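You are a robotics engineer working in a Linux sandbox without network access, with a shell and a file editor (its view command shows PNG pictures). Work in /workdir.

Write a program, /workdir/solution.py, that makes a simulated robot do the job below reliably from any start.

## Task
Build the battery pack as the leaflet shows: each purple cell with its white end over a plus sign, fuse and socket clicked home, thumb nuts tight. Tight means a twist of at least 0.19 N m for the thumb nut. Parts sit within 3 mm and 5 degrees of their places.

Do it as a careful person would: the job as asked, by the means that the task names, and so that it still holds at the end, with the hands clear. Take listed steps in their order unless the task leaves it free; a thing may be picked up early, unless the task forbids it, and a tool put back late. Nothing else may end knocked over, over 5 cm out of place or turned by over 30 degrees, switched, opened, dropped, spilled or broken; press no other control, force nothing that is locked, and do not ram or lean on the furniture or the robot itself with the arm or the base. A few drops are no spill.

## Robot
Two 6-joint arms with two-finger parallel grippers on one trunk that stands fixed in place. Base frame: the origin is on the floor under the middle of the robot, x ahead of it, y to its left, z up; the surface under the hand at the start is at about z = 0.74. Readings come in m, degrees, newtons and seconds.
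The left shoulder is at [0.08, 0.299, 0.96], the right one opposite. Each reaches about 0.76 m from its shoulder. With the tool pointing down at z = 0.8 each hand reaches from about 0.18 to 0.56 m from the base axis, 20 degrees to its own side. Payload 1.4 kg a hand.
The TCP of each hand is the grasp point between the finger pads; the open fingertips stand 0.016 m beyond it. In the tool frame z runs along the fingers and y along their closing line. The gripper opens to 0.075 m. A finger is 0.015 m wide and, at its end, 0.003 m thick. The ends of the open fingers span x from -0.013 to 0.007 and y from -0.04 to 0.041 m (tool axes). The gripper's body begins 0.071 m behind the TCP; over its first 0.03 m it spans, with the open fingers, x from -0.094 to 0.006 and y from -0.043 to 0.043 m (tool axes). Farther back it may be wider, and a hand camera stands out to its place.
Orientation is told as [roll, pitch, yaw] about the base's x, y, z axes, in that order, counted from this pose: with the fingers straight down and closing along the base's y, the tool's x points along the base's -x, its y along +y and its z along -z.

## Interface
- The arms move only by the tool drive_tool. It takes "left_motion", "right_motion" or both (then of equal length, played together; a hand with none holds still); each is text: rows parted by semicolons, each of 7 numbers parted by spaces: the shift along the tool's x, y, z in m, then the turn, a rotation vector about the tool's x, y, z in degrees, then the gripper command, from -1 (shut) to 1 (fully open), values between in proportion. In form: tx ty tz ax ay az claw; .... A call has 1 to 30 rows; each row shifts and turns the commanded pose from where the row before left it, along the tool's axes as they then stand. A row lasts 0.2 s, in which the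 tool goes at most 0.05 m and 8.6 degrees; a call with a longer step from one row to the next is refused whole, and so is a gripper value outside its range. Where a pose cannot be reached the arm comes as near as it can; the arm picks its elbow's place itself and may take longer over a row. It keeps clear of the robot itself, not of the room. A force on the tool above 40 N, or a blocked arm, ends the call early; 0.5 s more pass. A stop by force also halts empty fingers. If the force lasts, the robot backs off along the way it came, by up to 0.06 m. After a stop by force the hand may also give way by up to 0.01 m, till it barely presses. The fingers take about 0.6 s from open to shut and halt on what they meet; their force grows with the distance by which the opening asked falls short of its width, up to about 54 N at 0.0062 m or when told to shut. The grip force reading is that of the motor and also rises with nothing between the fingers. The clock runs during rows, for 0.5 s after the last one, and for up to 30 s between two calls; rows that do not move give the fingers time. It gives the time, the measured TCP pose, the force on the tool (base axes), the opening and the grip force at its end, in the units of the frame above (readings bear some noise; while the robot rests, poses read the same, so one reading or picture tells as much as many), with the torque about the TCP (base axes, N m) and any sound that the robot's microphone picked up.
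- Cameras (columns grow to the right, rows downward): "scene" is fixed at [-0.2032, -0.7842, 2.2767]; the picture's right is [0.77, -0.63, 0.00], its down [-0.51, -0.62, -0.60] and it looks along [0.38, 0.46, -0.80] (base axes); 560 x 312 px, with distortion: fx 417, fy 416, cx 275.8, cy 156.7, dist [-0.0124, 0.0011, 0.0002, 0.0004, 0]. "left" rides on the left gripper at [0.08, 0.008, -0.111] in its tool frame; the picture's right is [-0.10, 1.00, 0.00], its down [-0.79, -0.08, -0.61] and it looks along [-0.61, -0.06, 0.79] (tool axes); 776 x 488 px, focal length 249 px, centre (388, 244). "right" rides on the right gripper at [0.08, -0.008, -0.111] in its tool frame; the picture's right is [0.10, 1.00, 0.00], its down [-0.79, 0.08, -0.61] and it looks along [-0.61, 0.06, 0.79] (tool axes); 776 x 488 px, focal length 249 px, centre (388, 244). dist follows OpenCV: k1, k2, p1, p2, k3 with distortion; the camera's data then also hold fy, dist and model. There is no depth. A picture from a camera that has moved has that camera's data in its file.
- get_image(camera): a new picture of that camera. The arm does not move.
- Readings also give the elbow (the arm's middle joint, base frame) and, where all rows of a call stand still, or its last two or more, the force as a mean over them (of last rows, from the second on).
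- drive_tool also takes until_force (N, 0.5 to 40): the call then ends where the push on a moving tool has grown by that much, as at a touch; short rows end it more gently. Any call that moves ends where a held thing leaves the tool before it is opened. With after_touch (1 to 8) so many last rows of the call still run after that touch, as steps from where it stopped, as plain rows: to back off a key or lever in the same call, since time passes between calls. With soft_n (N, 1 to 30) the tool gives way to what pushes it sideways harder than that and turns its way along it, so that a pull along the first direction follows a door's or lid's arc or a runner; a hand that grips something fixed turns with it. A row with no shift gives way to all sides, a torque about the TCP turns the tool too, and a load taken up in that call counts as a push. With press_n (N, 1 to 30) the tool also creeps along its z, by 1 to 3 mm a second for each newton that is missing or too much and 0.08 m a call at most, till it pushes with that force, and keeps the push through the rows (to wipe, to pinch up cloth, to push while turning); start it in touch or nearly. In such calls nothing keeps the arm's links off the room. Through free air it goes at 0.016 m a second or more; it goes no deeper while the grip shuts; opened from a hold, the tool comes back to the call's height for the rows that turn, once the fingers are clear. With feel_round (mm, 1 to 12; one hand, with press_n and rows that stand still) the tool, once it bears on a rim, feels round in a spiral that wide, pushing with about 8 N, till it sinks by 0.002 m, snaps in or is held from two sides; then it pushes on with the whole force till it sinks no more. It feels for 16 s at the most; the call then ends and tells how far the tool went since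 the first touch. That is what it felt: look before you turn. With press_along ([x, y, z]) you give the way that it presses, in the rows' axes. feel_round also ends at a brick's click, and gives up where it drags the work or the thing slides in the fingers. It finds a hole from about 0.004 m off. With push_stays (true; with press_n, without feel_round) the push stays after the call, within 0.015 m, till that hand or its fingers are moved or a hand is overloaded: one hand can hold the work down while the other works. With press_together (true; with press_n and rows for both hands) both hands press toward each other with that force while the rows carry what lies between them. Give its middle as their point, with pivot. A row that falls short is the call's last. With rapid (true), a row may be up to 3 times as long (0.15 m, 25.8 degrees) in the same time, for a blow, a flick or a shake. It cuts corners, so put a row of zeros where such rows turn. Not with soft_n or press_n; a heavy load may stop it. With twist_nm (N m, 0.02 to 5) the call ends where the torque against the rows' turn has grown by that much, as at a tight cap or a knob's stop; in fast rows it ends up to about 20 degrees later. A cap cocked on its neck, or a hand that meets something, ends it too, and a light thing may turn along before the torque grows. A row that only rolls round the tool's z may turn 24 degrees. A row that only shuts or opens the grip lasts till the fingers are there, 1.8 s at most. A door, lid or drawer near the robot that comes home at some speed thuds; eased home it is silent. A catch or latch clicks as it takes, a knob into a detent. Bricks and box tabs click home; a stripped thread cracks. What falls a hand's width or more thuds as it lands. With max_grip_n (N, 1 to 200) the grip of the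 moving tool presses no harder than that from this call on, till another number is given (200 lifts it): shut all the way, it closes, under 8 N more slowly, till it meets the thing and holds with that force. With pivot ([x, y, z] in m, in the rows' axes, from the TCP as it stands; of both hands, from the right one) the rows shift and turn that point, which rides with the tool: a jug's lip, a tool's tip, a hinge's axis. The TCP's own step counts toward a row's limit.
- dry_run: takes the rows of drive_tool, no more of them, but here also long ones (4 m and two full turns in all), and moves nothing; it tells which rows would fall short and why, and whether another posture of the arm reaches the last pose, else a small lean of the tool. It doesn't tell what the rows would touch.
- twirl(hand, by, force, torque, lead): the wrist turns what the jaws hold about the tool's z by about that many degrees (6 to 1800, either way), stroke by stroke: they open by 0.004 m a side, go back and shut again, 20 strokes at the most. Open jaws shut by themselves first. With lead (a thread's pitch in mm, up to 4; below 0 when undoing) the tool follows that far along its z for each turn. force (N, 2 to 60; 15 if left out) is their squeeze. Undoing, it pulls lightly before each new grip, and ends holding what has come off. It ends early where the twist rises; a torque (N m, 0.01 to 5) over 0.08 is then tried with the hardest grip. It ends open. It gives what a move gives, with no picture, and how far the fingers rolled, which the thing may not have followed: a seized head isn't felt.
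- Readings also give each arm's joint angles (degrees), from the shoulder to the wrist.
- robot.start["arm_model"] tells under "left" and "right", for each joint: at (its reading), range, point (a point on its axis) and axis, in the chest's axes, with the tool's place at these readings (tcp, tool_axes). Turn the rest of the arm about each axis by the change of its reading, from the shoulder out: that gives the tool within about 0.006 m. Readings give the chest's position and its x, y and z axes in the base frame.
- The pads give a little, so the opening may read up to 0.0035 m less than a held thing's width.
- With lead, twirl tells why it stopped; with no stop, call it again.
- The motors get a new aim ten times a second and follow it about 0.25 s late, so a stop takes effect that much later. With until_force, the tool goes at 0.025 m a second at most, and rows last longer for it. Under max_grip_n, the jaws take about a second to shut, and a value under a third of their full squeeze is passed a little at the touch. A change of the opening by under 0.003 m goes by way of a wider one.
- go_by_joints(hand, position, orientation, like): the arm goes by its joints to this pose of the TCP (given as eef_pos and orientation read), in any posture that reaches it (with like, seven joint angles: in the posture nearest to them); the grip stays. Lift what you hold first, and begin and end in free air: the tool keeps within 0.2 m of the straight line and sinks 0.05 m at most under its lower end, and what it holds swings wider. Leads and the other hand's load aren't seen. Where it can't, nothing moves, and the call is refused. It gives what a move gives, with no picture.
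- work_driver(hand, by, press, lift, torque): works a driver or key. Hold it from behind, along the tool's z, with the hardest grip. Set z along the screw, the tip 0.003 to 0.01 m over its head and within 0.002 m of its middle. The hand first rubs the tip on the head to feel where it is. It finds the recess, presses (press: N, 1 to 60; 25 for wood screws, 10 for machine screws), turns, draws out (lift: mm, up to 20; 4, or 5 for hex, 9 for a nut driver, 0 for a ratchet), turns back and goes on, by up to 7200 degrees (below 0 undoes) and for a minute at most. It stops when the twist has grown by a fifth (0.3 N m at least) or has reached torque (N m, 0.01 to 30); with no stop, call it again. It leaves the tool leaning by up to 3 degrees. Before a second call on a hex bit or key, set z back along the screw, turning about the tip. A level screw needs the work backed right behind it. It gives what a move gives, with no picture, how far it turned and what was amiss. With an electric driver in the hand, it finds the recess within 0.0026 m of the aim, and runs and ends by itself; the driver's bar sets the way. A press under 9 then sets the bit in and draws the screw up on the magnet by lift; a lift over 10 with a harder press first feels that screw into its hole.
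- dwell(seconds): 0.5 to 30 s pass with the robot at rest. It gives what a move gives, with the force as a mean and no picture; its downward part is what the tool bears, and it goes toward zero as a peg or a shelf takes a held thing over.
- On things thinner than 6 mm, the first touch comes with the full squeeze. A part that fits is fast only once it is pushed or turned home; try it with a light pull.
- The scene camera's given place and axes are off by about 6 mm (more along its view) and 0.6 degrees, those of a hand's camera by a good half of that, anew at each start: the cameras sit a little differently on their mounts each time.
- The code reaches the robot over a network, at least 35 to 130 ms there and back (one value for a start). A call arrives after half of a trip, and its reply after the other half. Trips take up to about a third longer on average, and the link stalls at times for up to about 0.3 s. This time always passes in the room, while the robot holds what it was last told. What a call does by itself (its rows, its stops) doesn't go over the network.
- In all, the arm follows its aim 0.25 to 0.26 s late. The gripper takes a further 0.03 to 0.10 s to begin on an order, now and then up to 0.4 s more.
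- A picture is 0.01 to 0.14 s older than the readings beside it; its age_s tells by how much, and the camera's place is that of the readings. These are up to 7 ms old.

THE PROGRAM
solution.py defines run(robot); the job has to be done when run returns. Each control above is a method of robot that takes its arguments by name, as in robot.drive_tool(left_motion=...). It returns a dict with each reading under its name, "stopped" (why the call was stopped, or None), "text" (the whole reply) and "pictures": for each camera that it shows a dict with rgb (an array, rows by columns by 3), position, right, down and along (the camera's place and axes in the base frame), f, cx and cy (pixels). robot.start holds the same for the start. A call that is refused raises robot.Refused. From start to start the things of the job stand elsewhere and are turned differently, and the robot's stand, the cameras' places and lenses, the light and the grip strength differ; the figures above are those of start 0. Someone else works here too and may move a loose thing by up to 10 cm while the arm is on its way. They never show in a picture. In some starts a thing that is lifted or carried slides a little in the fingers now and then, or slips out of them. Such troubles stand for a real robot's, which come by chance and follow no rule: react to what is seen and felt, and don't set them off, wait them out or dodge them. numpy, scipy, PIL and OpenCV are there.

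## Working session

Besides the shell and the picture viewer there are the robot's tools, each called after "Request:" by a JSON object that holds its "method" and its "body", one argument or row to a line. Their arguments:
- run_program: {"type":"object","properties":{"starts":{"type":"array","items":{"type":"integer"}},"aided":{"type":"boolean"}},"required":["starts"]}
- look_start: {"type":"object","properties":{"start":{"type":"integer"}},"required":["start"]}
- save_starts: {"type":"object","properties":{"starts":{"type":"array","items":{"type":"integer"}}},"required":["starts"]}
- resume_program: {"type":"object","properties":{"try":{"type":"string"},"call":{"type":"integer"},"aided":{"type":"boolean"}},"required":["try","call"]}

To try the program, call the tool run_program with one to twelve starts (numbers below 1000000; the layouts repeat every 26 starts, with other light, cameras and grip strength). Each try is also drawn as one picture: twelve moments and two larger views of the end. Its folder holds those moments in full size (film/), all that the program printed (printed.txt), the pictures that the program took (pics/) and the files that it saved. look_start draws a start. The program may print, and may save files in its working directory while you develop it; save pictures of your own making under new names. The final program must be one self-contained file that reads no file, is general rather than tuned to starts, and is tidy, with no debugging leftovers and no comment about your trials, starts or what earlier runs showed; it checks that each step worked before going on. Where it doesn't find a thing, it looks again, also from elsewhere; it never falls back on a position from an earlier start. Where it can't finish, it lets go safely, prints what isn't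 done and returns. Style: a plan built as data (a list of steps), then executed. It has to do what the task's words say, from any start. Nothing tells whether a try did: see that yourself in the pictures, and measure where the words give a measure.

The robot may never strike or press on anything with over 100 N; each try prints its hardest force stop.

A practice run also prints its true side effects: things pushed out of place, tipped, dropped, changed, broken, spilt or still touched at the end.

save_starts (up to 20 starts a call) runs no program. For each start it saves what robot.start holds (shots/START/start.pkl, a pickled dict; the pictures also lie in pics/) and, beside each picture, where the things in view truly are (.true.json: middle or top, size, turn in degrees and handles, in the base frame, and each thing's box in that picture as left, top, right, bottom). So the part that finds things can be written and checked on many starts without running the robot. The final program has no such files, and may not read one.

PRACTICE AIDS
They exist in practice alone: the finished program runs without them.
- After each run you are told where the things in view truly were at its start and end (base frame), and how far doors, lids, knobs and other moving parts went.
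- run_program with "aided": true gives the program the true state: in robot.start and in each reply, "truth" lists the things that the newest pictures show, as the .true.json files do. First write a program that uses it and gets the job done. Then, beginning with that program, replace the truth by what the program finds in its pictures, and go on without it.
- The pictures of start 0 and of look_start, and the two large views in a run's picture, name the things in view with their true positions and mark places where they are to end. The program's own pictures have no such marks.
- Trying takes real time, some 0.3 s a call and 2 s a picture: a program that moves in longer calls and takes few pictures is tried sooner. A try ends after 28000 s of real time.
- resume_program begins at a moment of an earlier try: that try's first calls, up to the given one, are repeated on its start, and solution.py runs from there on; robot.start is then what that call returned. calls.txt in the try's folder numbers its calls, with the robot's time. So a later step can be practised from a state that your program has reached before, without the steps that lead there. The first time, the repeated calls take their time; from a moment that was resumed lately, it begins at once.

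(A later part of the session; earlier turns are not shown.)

```bash
cd /workdir; ls; ls dev dev/src; wc -l dev/src/*; ls runs | tail -20
```

```text
dev
pics
runs
shots
solution.py
start0
v
dev:
__pycache__
b1.py
b2.py
b3.py
ba.py
c0.py
c2.py
cl.py
dv.py
ffit.py
fit1.py
fit2.py
fixba.py
ftri.py
gr.py
h.pkl
h2.pkl
h2.py
hfit.py
kin.py
lib0.py
look.py
m.py
mo.py
mont.py
ortho.py
p1.py
p2.py
p3.py
pm.py
q.py
rec.py
rs.py
s1.py
s2.py
sh.py
src
sw.pkl
sweep.py
t1.py
t2.py
t3.py
t4.py
t5.py
t6.py
tf.py
tomo.py
v5.pkl
wrap.py

dev/src:
__pycache__
a_geom.py
b_arm.py
c_vision.py
d_hand.py
e_parts.py
f_calib.py
g_scene.py
h_find.py
i_survey.py
j_plan.py
k_handle.py
      0 dev/src/__pycache__
    214 dev/src/a_geom.py
     79 dev/src/b_arm.py
    341 dev/src/c_vision.py
    150 dev/src/d_hand.py
    183 dev/src/e_parts.py
    138 dev/src/f_calib.py
    131 dev/src/g_scene.py
    113 dev/src/h_find.py
    116 dev/src/i_survey.py
    231 dev/src/j_plan.py
    267 dev/src/k_handle.py
   1963 total
013_start4
014_start0
014_start4
014_start5
015_start0
015_start2
015_start4
015_start5
016_start0
016_start1
016_start2
016_start3
017_start0
017_start2
017_start3
017_start4
017_start6
017_start7
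018_start1
018_start7wc: dev/src/__pycache__: Is a directory
```

```bash
cd /workdir/dev; cat src/a_geom.py src/b_arm.py src/c_vision.py
```

```text
import collections
import copy
import functools
import itertools

import cv2
import numpy as np
from scipy.linalg import block_diag
from scipy.spatial import ConvexHull, cKDTree
from scipy.spatial.transform import Rotation

# ---------------------------------------------------------------- poses
# Lengths are in mm. A pose is a 4 x 4 matrix. Heights count from the bench top.

HOOKS = {}  # dev
log, note, show, checkpoint = [lambda *a, k=k: HOOKS[k](*a) if k in HOOKS else None for k in ("log", "note", "show", "checkpoint")]  # dev
BENCH_Z = 740.0
X, Y, Z = np.eye(3)


def unit(v):
    return v / (np.linalg.norm(v, axis=-1, keepdims=True) + 1e-12)


def rotation(vector):
    """The matrix of a rotation vector in radians."""
    return cv2.Rodrigues(np.array(vector, float))[0]


def rotvec(matrix):
    return Rotation.from_matrix(matrix[..., :3, :3]).as_rotvec()


def pose(place=(0, 0, 0), axes=None):
    out = np.eye(4)
    out[:3, 3] = place
    if axes is not None:
        out[:3, :3] = axes
    return out


def shift(x=0.0, y=0.0, z=0.0):
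    return pose((x, y, z))


def turn(axis, degrees):
    """The turn about an axis through the origin; an array of angles gives a stack of poses."""
    angle = np.radians(degrees)[..., None, None]
    k = np.zeros((4, 4))
    k[:3, :3] = np.cross(np.eye(3), unit(axis))
    return np.eye(4) + np.sin(angle) * k + (1 - np.cos(angle)) * k @ k


def inv(t):
    return np.linalg.inv(t)


def apply(t, points):
    return np.asarray(points) @ t[:3, :3].T + t[:3, 3]


def nudged(t, delta):
    """The pose shifted by delta[:3] and turned about its own origin by delta[3:] (outer axes)."""
    return pose(t[:3, 3] + delta[:3], rotation(delta[3:]) @ t[:3, :3])


def difference(to, start):
    """The delta for which nudged(start, delta) is `to`."""
    return np.concatenate([to[..., :3, 3] - start[..., :3, 3], rotvec(to @ inv(start))], -1)


def angle_between(a, b):
    return np.degrees(np.arccos(np.clip(unit(a) @ unit(b), -1, 1)))


def heading(v):
    return np.degrees(np.arctan2(v[1], v[0]))


def grid(*axes):
    """All points that combine the given coordinates."""
    return np.array(list(itertools.product(*map(np.atleast_1d, axes))), float)


# ---------------------------------------------------------------- solids and shapes

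class Solid:
    """A convex body: its bounding planes, and points with tangents along its edges."""

    def __init__(self, planes, corners, paint, points=(), tangents=(), spine=(), radius=0.0):
        self.planes, self.corners, self.paint, self.radius = np.array(planes, float), corners, paint, radius
        self.points, self.tangents, self.spine = (
            np.reshape(a, (-1, 3)) for a in (points, tangents, spine))


def along(a, b, step):
    """Evenly spread points between a and b, and the tangent at each."""
    a, b = np.array(a, float), np.array(b, float)
    count = max(1, int(np.linalg.norm(b - a) / step + 0.37))
    share = (np.arange(count)[:, None] + 0.5) / count
    return a + share * (b - a), np.tile(unit(b - a), (count, 1))


def box(x, y, z, paint, step=4.0):
    """A box between the given bounds. With step 0 its edges aren't looked for in pictures."""
    bounds = np.sort([x, y, z], axis=1)
    planes = [[*(s * np.eye(3)[i]), s * bounds[i, k]] for i in range(3) for k, s in enumerate((-1, 1))]
    thick = bounds[:, 1] - bounds[:, 0] > 0.3
    edges = []
    for corner in itertools.product(*[(0, 1) if t else (1,) for t in thick]):
        for i in range(3):
            if step and corner[i] == 0:
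                a = bounds[range(3), corner]
                b = a.copy()
                b[i] = bounds[i, 1]
                edges.append(along(a, b, step))
    return Solid(planes, grid(*bounds), paint, *[np.vstack(e) for e in zip(*edges)])


def rod(axis, middle, radius, ends, paint, step=3.0):
    """A cylinder along axis 0, 1 or 2; `middle` holds the other two coordinates."""
    w = np.eye(3)[axis]
    u, v = np.delete(np.eye(3), axis, 0)
    foot = middle[0] * u + middle[1] * v

    def ring(count):
        a = np.arange(count)[:, None] * 2 * np.pi / count
        return np.cos(a) * u + np.sin(a) * v

    planes = [[*n, n @ foot + radius * np.cos(np.pi / 16)] for n in ring(16)]
    planes += [[*-w, -min(ends)], [*w, max(ends)]]
    corners = np.vstack([foot + e * w + radius * ring(16) for e in ends])
    if not step:
        return Solid(planes, corners, paint)
    out = ring(max(10, int(2 * np.pi * radius / step + 0.37)))
    thick = abs(ends[1] - ends[0]) > 0.3
    rims = ends if thick else ends[1:]
    points = np.vstack([foot + e * w + radius * out for e in rims])
    tangents = np.vstack([np.cross(w, out) for _ in rims])
    spine = along(foot + ends[0] * w, foot + ends[1] * w, step)[0] if thick else ()
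    solid = Solid(planes, corners, paint, points, tangents, spine, radius)
    solid.axis = w
    return solid


def hull(corners, paint, edges=(), step=2.0):
    """The convex hull of the corners; `edges` lists the pairs of corners to look for."""
    corners = np.array(corners, float)
    equations = ConvexHull(corners).equations * [1, 1, 1, -1]
    planes = equations[np.unique(equations.round(4), axis=0, return_index=True)[1]]
    lines = [along(corners[a], corners[b], step) for a, b in edges]
    return Solid(planes, corners, paint, *[np.vstack(e) for e in zip(*lines)])


class Shape:
    """A union of solids in a frame of its own."""

    def __init__(self, solids):
        self.solids = solids
        self.paints = np.array([s.paint for s in solids])
        self.corners = np.vstack([s.corners for s in solids])
        self.bounds = np.array([self.corners.min(0), self.corners.max(0)])
        self.points = np.vstack([s.points for s in solids])
        self.tangents = np.vstack([s.tangents for s in solids])
        rods = [s for s in solids if len(s.spine)]
        self.spine = np.vstack([np.zeros((0, 7))] + [
            np.c_[s.spine, np.tile([*s.axis, s.radius], (len(s.spine), 1))] for s in rods])
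        self.groups = []
        for count in sorted({len(s.planes) for s in solids}):
            index = np.array([i for i, s in enumerate(solids) if len(s.planes) == count])
            planes = np.array([solids[i].planes for i in index], np.float32).transpose(1, 0, 2)
            self.groups.append((index, np.ascontiguousarray(planes)))

    def outline(self, eye):
        """Edge points and tangents, with the contours of the rods as seen from the eye."""
        middle, axis, radius = self.spine[:, :3], self.spine[:, 3:6], self.spine[:, 6:]
        out = eye - middle
        out -= axis * (out * axis).sum(1, keepdims=True)
        lean = np.minimum(radius / (np.linalg.norm(out, axis=1, keepdims=True) + 1e-9), 1)
        out = unit(out)
        side = np.cross(axis, out) * np.sqrt(1 - lean ** 2)
        contours = [middle + radius * (lean * out + s * side) for s in (1, -1)]
        return np.vstack([self.points] + contours), np.vstack([self.tangents, axis, axis])

    def may_meet(self, eye, rays):
        """Which rays from the eye pass through the shape's bounding box."""
        cross = (self.bounds - eye)[:, None] / np.where(rays == 0, 1e-9, rays)
        return np.maximum(cross.min(0).max(1), 0) <= cross.max(0).min(1) + 1e-6

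    def cast(self, eye, rays):
        """For each ray from the eye: the multiple of it to the first hit, the solid, the normal."""
        rays = rays.astype(np.float32)
        each = np.arange(len(rays))
        reach, solid, normal = np.full(len(rays), np.inf), np.zeros(len(rays), int), np.zeros_like(rays)
        for index, planes in self.groups:
            room = (planes[..., 3] - planes[..., :3] @ eye.astype(np.float32))[..., None]
            rate = (planes[..., :3].reshape(-1, 3) @ rays.T).reshape(*planes.shape[:2], -1)
            rate[rate == 0] = 1e-9
            cross = room / rate
            entries = np.where(rate < 0, cross, np.float32(0))
            enter = entries.max(0)
            leave = np.where(rate > 0, cross, np.float32(np.inf)).min(0)
            enter[(enter > leave) | (enter <= 0)] = np.inf
            first = enter.argmin(0)
            hit = each[enter[first, each] < reach]
            reach[hit], solid[hit] = enter[first[hit], hit], index[first[hit]]
            normal[hit] = planes[entries[:, first[hit], hit].argmax(0), first[hit], :3]
        return reach, solid, normal

    def distance(self, points):
        """A lower bound of each point's distance from the shape; below zero inside it."""
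        points = np.c_[points, -np.ones(len(points))].astype(np.float32)
        return np.min([(planes.reshape(-1, 4) @ points.T).reshape(*planes.shape[:2], -1).max(0).min(0)
                       for _, planes in self.groups], axis=0)
from a_geom import *  # dev

# ---------------------------------------------------------------- kinematics
# Joints, in degrees: swing, shoulder, elbow, wrist pitch, wrist side, roll.

JOINT_LOW = np.array([-110.0, -70, 11, -68, -80, -114])
JOINT_HIGH = np.array([110.0, 110, 155, 98, 80, 114])
JOINT_AXES = (Z, Y, Y, Y, X, Z)
LINK_MASSES = ((1, 0.8, (0, 0, 132)), (2, 1.0, (0, 0, 126)), (3, 0.8, (0, 0, 37)), (5, 0.7, (4, 0, 67)))
OFFSET_SPREAD = np.array([1.0, 1.5, 1.5, 2, 2, 4])
USUAL_GIVE = np.array([0, 0.05, 0.1, 0.7, 0.7, 0])
GIVE_SPREAD = np.array([0.01, 0.06, 0.15, 0.4, 0.4, 0.3])
POINTING_DOWN = turn(Y, 180)


def tool_pose(place, yaw=0.0, forward=0.0, roll=0.0):
    """A tool pose: fingers down, then rolled, tipped forward and turned about the vertical."""
    return shift(*place) @ turn(Z, yaw) @ turn(Y, -forward) @ turn(X, roll) @ POINTING_DOWN


class Kinematics:
    def __init__(self, start, side):
        model = start["arm_model"][side]
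        points = np.array(model["point"]) * 1000
        foot, shoulder, _, elbow, wrist, cross, roll = points
        roll_axis = unit(np.array(model["axis"][6]))
        centre = roll + roll_axis * ((cross - roll) @ roll_axis)
        self.foot = np.r_[foot[:2], shoulder[2] - BENCH_Z] + np.array(start["chest position"]) * 1000
        self.lengths = np.linalg.norm([(shoulder - foot) * [1, 1, 0], elbow - shoulder,
                                       wrist - elbow, centre - wrist], axis=1)
        self.tool_offset = np.array(model["tool_axes"]) @ (np.array(model["tcp"]) * 1000 - centre)
        self.links = [shift(*self.foot), shift(x=self.lengths[0]),
                      *(shift(z=length) for length in self.lengths[1:]), np.eye(4)]

    def frames(self, joints):
        frames, frame = [], np.eye(4)
        for i, (link, axis) in enumerate(zip(self.links, JOINT_AXES)):
            frame = frame @ link @ turn(axis, joints[..., i])
            frames.append(frame)
        return frames

    def forward(self, joints):
        return self.frames(joints)[-1] @ shift(*self.tool_offset)

    def weight_torques(self, joints):
        frames = self.frames(joints)
        torques = np.zeros(joints.shape)
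        for link, mass, middle in LINK_MASSES:
            place = frames[link] @ np.r_[middle, 1.0]
            for i in range(1, link + 1):
                lever, axis = place - frames[i][..., 3], frames[i][..., :3, :3] @ JOINT_AXES[i]
                torques[..., i] += mass * 0.00981 * (lever[..., 0] * axis[..., 1] - lever[..., 1] * axis[..., 0])
        return torques

    def inverse(self, tools):
        """The joints for tool poses. Out of reach, the elbow comes out below zero."""
        offset, upper, fore, link = self.lengths
        axes = tools[..., :3, :3]
        centre = tools[..., :3, 3] - axes @ self.tool_offset - self.foot
        swing = np.arctan2(centre[..., 1], centre[..., 0])
        cos, sin = np.cos(swing)[..., None], np.sin(swing)[..., None]
        radial = cos * axes[..., 0, :] + sin * axes[..., 1, :]
        lateral = cos * axes[..., 1, :] - sin * axes[..., 0, :]
        pitch = np.arctan2(radial[..., 2], axes[..., 2, 2]) % (2 * np.pi)
        side = -np.arcsin(np.clip(lateral[..., 2], -1, 1))
        roll = np.arctan2(lateral[..., 0], lateral[..., 1])
        out = np.hypot(centre[..., 0], centre[..., 1]) - offset - link * np.sin(pitch)
        up = centre[..., 2] - link * np.cos(pitch)
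        stretch = (out ** 2 + up ** 2 - upper ** 2 - fore ** 2) / (2 * upper * fore)
        elbow = np.arccos(np.clip(stretch, -1, 1))
        shoulder = np.arctan2(out, up) - np.arctan2(fore * np.sin(elbow), upper + fore * np.cos(elbow))
        wrist = pitch - shoulder - elbow
        elbow = elbow - np.maximum(stretch - 1, 0)
        return np.degrees(np.stack([swing, shoulder, elbow, wrist, side, roll], -1))


def slack(joints):
    """Degrees left to the nearest joint limit; below zero beyond it."""
    return np.minimum(joints - JOINT_LOW, JOINT_HIGH - joints).min(-1)
from a_geom import *  # dev

# ---------------------------------------------------------------- fitting shapes to pictures

UNSEEN, OTHER, BENCH, PALE, GREY, DARK, BLACK, RED, ORANGE, YELLOW, GREEN, BLUE, PURPLE = range(13)
# What things are made of: a typical colour, and the tints that it shows in pictures, the usual one first.
PAINTS = {
    "background": ((110, 150, 185), (UNSEEN, *range(1, 13))),
    "hand": ((50, 52, 58), (UNSEEN, DARK, BLACK, GREY)),
    "plastic": ((185, 188, 192), (GREY, PALE, DARK)),
    "base": ((150, 152, 155), (GREY, PALE, DARK)),
    "floor": ((120, 122, 126), (GREY, PALE, DARK)),
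    "steel": ((215, 215, 220), (GREY, PALE, DARK, BENCH, OTHER)),
    "white": ((225, 226, 228), (GREY, PALE)),
    "hole": ((100, 125, 150), (UNSEEN, *range(1, 13))),
    "ink": ((22, 22, 24), (BLACK, DARK)),
    "slate": ((62, 65, 72), (DARK, BLACK, GREY)),
    "red": ((200, 50, 45), (RED,)),
    "blue": ((40, 75, 170), (BLUE,)),
    "purple": ((135, 70, 190), (PURPLE,)),
    "orange": ((220, 100, 30), (ORANGE, RED)),
    "yellow": ((205, 175, 25), (YELLOW,)),
    "brass": ((150, 115, 25), (YELLOW, ORANGE, BLACK, OTHER)),
    "bore": ((50, 30, 5), (UNSEEN, *range(1, 13))),
    "green": ((50, 115, 65), (GREEN,))}
PAINT_COLOURS = np.array([colour for colour, _ in PAINTS.values()], float)
PAINT_TINTS = np.array([np.isin(np.arange(13), tints) for _, tints in PAINTS.values()])
USUAL_TINTS = np.array([tints[0] for _, tints in PAINTS.values()])


@functools.lru_cache(maxsize=64)
def paint_numbers(shape):
    return np.array([list(PAINTS).index(name) for name in shape.paints])


class View:
    """A picture, with the camera's pose and the shapes of the hand that hide part of it."""

    def __init__(self, picture, camera):
        self.rgb = cv2.GaussianBlur(np.ascontiguousarray(picture["rgb"]), (0, 0), 0.6)
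        self.focal = picture["f"]
        self.centre = np.array([picture["cx"], picture["cy"]]) - 0.5
        self.camera = camera
        self.riders, self.sighting, self.balance = [], None, np.ones(3, np.float32)

    def pixels(self, local):
        return local[..., :2] / np.maximum(local[..., 2:], 1e-6) * self.focal + self.centre

    def project(self, points):
        return self.pixels(apply(inv(self.camera), points))
< truncated lines 344-373 >
...tion > 0.25) & (value > 0.2) & (hue > 108) & (hue < 175),
                 PURPLE: (saturation > 0.25) & (value > 0.22) & (hue > 245) & (hue < 310),
                 BLUE: vivid & (hue > 200) & (hue < 245) & (saturation > 0.63),
                 BLACK: value < 0.2,
                 BENCH: bluish & (saturation > 0.27) & (value > 0.5),
                 DARK: (value < 0.55) & (saturation < 0.36),
                 PALE: bluish & (saturation > 0.15),
                 GREY: saturation < 0.2}
        tints = np.select(list(rules.values()), list(rules), OTHER).astype(np.uint8)
        rows, columns = tints.shape
        coarse = np.mgrid[2:rows:4, 2:columns:4][::-1].transpose(1, 2, 0)
        hand = (self.trace([], self.rays(coarse.reshape(-1, 2)))[1] >= 0).reshape(coarse.shape[:2])
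        hand = cv2.dilate(hand.astype(np.uint8), np.ones((3, 3), np.uint8))
        tints[cv2.resize(hand, (columns, rows), interpolation=cv2.INTER_NEAREST) > 0] = UNSEEN
        return tints

    def tints_at(self, points):
        local = apply(inv(self.camera), points)
        pixels = self.pixels(local)
        seen = (local[..., 2] > 20) & self.inside(pixels, 0)
        column, row = np.moveaxis(np.rint(pixels * seen[..., None]).astype(int), -1, 0)
        return np.where(seen, self.tints[row, column], UNSEEN)

    def trace(self, bodies, rays):
        """Depth, body number, paint and expected colour for rays in the camera's frame."""
        depth, which = np.full(len(rays), np.inf), np.full(len(rays), -1)
        paint, light = np.zeros(len(rays), int), np.ones(len(rays))
        bodies = list(bodies) + [(shape, self.camera @ at) for shape, at in self.riders]
        for number, (shape, at) in enumerate(bodies):
            eye = inv(at) @ self.camera
            turned = rays @ eye[:3, :3].T
            near = np.flatnonzero(shape.may_meet(eye[:3, 3], turned))
            if len(near):
                reach, solid, normal = shape.cast(eye[:3, 3], turned[near])
                first = reach < depth[near]
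                hit = near[first]
                depth[hit], which[hit] = reach[first], number
                paint[hit] = paint_numbers(shape)[solid[first]]
                light[hit] = 0.7 + 0.3 * normal[first] @ at[2, :3]
        return depth, which, paint, PAINT_COLOURS[paint] * light[:, None]


def colour_balance(views):
    """Gains that give the bench its usual colour in the pictures of one camera."""
    colours = []
    for view in views:
        pixels = view.project(view.camera[:3, 3] * [1, 1, 0] + grid(range(-60, 121, 10), range(-150, 151, 10), 0))
        colours.append(view.sample(pixels[None, view.inside(pixels)])[0])
    colours = np.vstack(colours).astype(np.float32)
    hue, saturation, value = cv2.cvtColor(colours[None], cv2.COLOR_RGB2HSV)[0].T
    bench = (hue > 185) & (hue < 235) & (saturation > 0.22) & (saturation < 0.62) & (value > 80)
    bench &= saturation >= np.percentile(saturation[bench], 30)
    return (PAINT_COLOURS[0] / np.median(colours[bench], 0)).astype(np.float32)


class Edges:
    """The edges of one body that a view should show, and what lies on either side of each."""

    SIDES = np.array([1, -1])[:, None, None]

    def __init__(self, view, shape, at, others=(), most=700, margin=3.0):
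        self.view = view
        seen = inv(view.camera) @ at
        points, tangents = shape.outline(inv(seen)[:3, 3])
        local = apply(seen, points)
        keep = np.flatnonzero((local[:, 2] > 25) & view.inside(view.pixels(local)))
        runs = np.abs(tangents[keep]).argmax(1)
        rare_first = np.random.default_rng(0).random(len(keep)) * np.bincount(runs, minlength=3)[runs]
        keep = keep[np.argsort(rare_first)[:4 * most]]
        bodies = [(shape, at)] + list(others)
        depth = view.trace(bodies, local[keep] / local[keep, 2:])[0]
        keep = keep[depth > local[keep, 2] - 0.08]
        pixels = view.pixels(local[keep])
        run = view.pixels(local[keep] + 0.1 * tangents[keep] @ seen[:3, :3].T) - pixels
        normals = unit(run[:, ::-1] * [1, -1])
        probes = (pixels + self.SIDES * normals).reshape(-1, 2)
        depth, which, paint, colour = (a.reshape(2, len(keep), *a.shape[1:])
                                       for a in view.trace(bodies, view.rays(probes)))
        colour = np.where(paint[..., None] == 0, view.sample(pixels + margin * self.SIDES * normals),
                          colour / view.balance)
        step = colour[0] - colour[1]
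        covered = ((which > 0) & (depth < local[keep, 2] - 1.5)).any(0)
        plain = (np.linalg.norm(step, axis=1) > 40) | (which < 0).any(0)
        good = np.flatnonzero(plain & ~covered & (which == 0).any(0))[:most]
        self.index, self.paint = keep[good], paint[:, good]
        self.points, self.normals, self.step = points[self.index], normals[good], step[good]
        self.found, self.weight = pixels[good], np.zeros(len(good))

    def tints_agree(self, at, moves):
        """For each move in the picture, side and edge: whether the tint there is what it should be."""
        allowed = PAINT_TINTS[self.paint]
        for side in (0, 1):
            bare = np.flatnonzero(self.paint[side] == 0)
            allowed[side, bare, USUAL_TINTS[self.paint[1 - side, bare]]] = False
        probes = self.view.project(apply(at, self.points)) + np.where(
            self.paint == 0, 2.6, 1.6)[..., None] * self.SIDES * self.normals
        column, row = np.moveaxis(np.rint(probes).astype(int) + np.array(moves, int)[:, None, None], -1, 0)
        rows, columns = self.view.tints.shape
        tints = self.view.tints[row.clip(0, rows - 1), column.clip(0, columns - 1)]
        return allowed[[[0], [1]], np.arange(len(self.points)), tints]

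    def slid(self, at, mm):
        """The pose, moved across the view by `mm` at most, at which the tints agree best."""
        if len(self.points) < 8:
            return at
        middle = apply(at, self.points.mean(0))
        scale = apply(inv(self.view.camera), middle)[2] / self.view.focal
        stride = max(1, int(mm / scale / 6))
        moves = grid(*[np.arange(-7, 8) * stride] * 2)
        moves = moves[np.hypot(*moves.T) * scale < mm]
        score = self.tints_agree(at, moves).mean((1, 2)) - 0.003 * np.hypot(*moves.T) * scale
        return shift(*self.view.camera[:3, :2] @ moves[score.argmax()] * scale) @ at

    def search(self, at, reach):
        """Finds each edge within `reach` pixels of where the pose puts it."""
        pixels = self.view.project(apply(at, self.points))
        offsets = np.arange(-reach - 1, reach + 1.1, 0.5)
        profile = self.view.sample(pixels[:, None] + offsets[:, None] * self.normals[:, None])
        change = profile[:, 2:] - profile[:, :-2]
        slope = (change * unit(self.step)[:, None]).sum(2)
        slope *= np.clip(slope / (np.linalg.norm(change, axis=2) + 1e-6) / 0.7, 0, 1)
        before, here, after = slope[:, :-2], slope[:, 1:-1], slope[:, 2:]
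        offsets = offsets[2:-2]
        full = 0.3 * np.maximum(np.linalg.norm(self.step, axis=1, keepdims=True), 30)
        strength = np.minimum(here / full, 1) * ((here > before) & (here >= after) & (here > 4))
        peak = (strength * np.exp(-0.7 * (offsets / reach) ** 2)).argmax(1)
        pick = np.arange(len(peak)), peak
        bend = np.minimum(before[pick] - 2 * here[pick] + after[pick], -1e-6)
        fine = np.clip(0.25 * (before[pick] - after[pick]) / bend, -0.3, 0.3)
        self.found = pixels + (offsets[peak] + fine)[:, None] * self.normals
        self.weight = np.clip((strength[pick] - 0.15) / 0.5, 0, 1)

    def misses(self, at):
        return ((self.view.project(apply(at, self.points)) - self.found) * self.normals).sum(1)

    def equations(self, at, scale):
        """Robust normal equations for a nudge of the body's pose."""
        world = apply(at, self.points)
        local = apply(inv(self.view.camera), world)
        slant = (self.normals * local[:, :2]).sum(1) / local[:, 2]
        rate = (np.c_[self.normals, -slant] * self.view.focal / local[:, 2:]) @ self.view.camera[:3, :3].T
        jacobian = np.c_[rate, np.cross(world - at[:3, 3], rate)]
        miss = self.misses(at)
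        weight = self.weight / (1 + (miss / scale) ** 2) ** 2
        return (jacobian.T * weight) @ jacobian, -(jacobian.T * weight) @ miss

    def support(self, at):
        return (self.weight / (1 + (self.misses(at) / 0.9) ** 4)).sum()


def stiffness(mm, degrees, axes=np.eye(3)):
    """The information matrix of a pose that is known to so many mm and degrees along the axes."""
    spread = np.r_[np.ones(3) * mm, np.radians(np.ones(3) * degrees)]
    frame = np.kron(np.eye(2), axes)
    return frame @ np.diag(spread ** -2.0) @ frame.T


class Fit:
    """The pose of a shape that best matches the edges in the views, starting from a guess.

    Where there are several views, each may see the shape a little off, as its camera is.
    With `slide`, the colours first place it in each view, within so many mm."""

    def __init__(self, views, shape, guess, prior, others=(), reaches=(6, 3, 1.5), most=700, slide=0):
        own = [Edges(view, shape, guess, others, 120).slid(guess, slide) if slide else guess for view in views]
        at = own[0] if len(views) == 1 else guess
        firm = stiffness(1.4, 0.3) if len(views) > 1 else stiffness(0.003, 0.001)
        for stage, reach in enumerate(reaches):
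            if stage == 0 or np.abs(difference(at, traced) * [1, 1, 1, 40, 40, 40]).max() > 1:
                traced = at
                self.edges = [Edges(view, shape, seen, others, most, reach + 1) for view, seen in zip(views, own)]
            for _ in range(2):
                for edges, seen in zip(self.edges, own):
                    edges.search(seen, reach)
                for scale in (0.8 * reach, 0.5 * reach):
                    terms = [edges.equations(seen, scale) for edges, seen in zip(self.edges, own)]
                    normals, pulls = np.array([t[0] for t in terms]), np.array([t[1] for t in terms])[..., None]
                    gaps = difference(np.array(own), at)[..., None]
                    apart = np.linalg.norm(gaps[:, :3], axis=1, keepdims=True)
                    tie = firm / (1 + (apart / max(3, np.median(apart))) ** 2)
                    gains = np.linalg.inv(normals + tie)
                    self.information = (tie @ gains @ normals).sum(0)
                    pull = (tie @ gains @ (pulls + normals @ gaps)).sum(0)[:, 0] + prior @ difference(guess, at)
                    step = np.linalg.solve(self.information + prior, pull)
                    steps = gains @ (pulls + tie @ (step[:, None] - gaps))
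                    at, own = nudged(at, step), [nudged(seen, delta[:, 0]) for seen, delta in zip(own, steps)]
        self.pose, self.own = at, own
        self.count = sum(len(edges.points) for edges in self.edges)
        self.support = sum(edges.support(seen) for edges, seen in zip(self.edges, own))
        self.share = self.support / max(self.count, 1)

    def agreement(self):
        """The share of the edges that have the right tints on both sides."""
        return sum(edges.tints_agree(seen, [(0, 0)]).all(1).sum()
                   for edges, seen in zip(self.edges, self.own)) / max(self.count, 1)


class Overhead:
    """The views merged into maps of a patch of the bench, as if seen from straight above."""

    def __init__(self, views, low, high, step=2.0):
        self.views, self.low, self.step = views, np.array(low[:2], float), step
        self.x, self.y = (np.arange(a, b, step, dtype=np.float32) for a, b in zip(low, high))
        self.layers = {}

    def layer(self, view, height):
        """The view's tint at each cell of the level plane at that height."""
        seen = inv(view.camera) @ shift(*self.low, height)
        plane = seen[:3, [1, 0, 3]] * [self.step, self.step, 1]
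        lens = np.array([[view.focal, 0, view.centre[0]], [0, view.focal, view.centre[1]], [0, 0, 1]])
        return cv2.warpPerspective(view.tints, lens @ plane, (len(self.y), len(self.x)),
                                   flags=cv2.WARP_INVERSE_MAP | cv2.INTER_NEAREST)

    def weights(self):
        """For each view, how much it counts at each cell: the more, the steeper it looks down on it."""
        cameras = np.array([view.camera[:3, 3] for view in self.views], np.float32)
        return [np.rint(255 * (z * z / ((self.x[:, None] - x) ** 2 + (self.y - y) ** 2 + z * z)) ** 3).astype(np.uint8)
                for x, y, z in cameras]

    def share(self, tints, height):
        """At each cell, the share of the views that show one of the tints."""
        if height not in self.layers:
            votes = np.zeros((13, len(self.x) * len(self.y)), np.uint16)
            for view, weight in zip(self.views, self.weights):
                near = np.flatnonzero(weight > 1)
                votes[self.layer(view, height).ravel()[near], near] += weight.ravel()[near]
            votes[UNSEEN] = 0
            self.layers[height] = (votes * (np.float32(255) / (votes.sum(0, np.float32) + 1))).astype(np.uint8)
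        return self.layers[height][list(tints)].sum(0, np.float32).reshape(len(self.x), -1) / 255

    def cells(self, points):
        index = np.rint((points[..., :2] - self.low) / self.step).astype(int)
        return np.clip(index[..., 0], 0, len(self.x) - 1), np.clip(index[..., 1], 0, len(self.y) - 1)

    def search(self, pattern, yaws, count, apart):
        """The best matches of a pattern, as (score, level pose on the bench), `apart` mm from each other.

        A pattern lists (weight, tints, height, points); its first entry tells where to try it."""
        maps = [self.share(tints, height) for _, tints, height, _ in pattern]
        anchor = pattern[0][3].mean(0)
        near = cv2.blur(maps[0], (5, 5))[::2, ::2]
        spots = np.argwhere(near > 0.25 * min(near.max(), 0.8) + 0.01) * 2
        if not len(spots):
            return []
        border = int(260 / self.step)
        width = len(self.y) + 2 * border
        maps = [np.pad(shares, border).ravel() for shares in maps]
        scores = np.zeros((len(yaws), len(spots)), np.float32)
        for k, axes in enumerate(turn(Z, yaws)[:, :2, :2]):
            for shares, (weight, _, _, points) in zip(maps, pattern):
                offsets = np.rint((points - anchor) @ axes.T / self.step).astype(int) + border
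                scores[k] += weight * shares[(offsets @ [width, 1])[:, None] + spots @ [width, 1]].mean(0)
        scores /= sum(max(entry[0], 0) for entry in pattern)
        spots = spots * self.step + self.low
        best, matches = scores.max(0), []
        while len(matches) < count and best.max() > 0:
            i = best.argmax()
            matches.append((best[i], shift(*spots[i]) @ turn(Z, yaws[scores[:, i].argmax()]) @ shift(*-anchor)))
            best[np.linalg.norm(spots - spots[i], axis=1) < apart] = 0
        return matches
```

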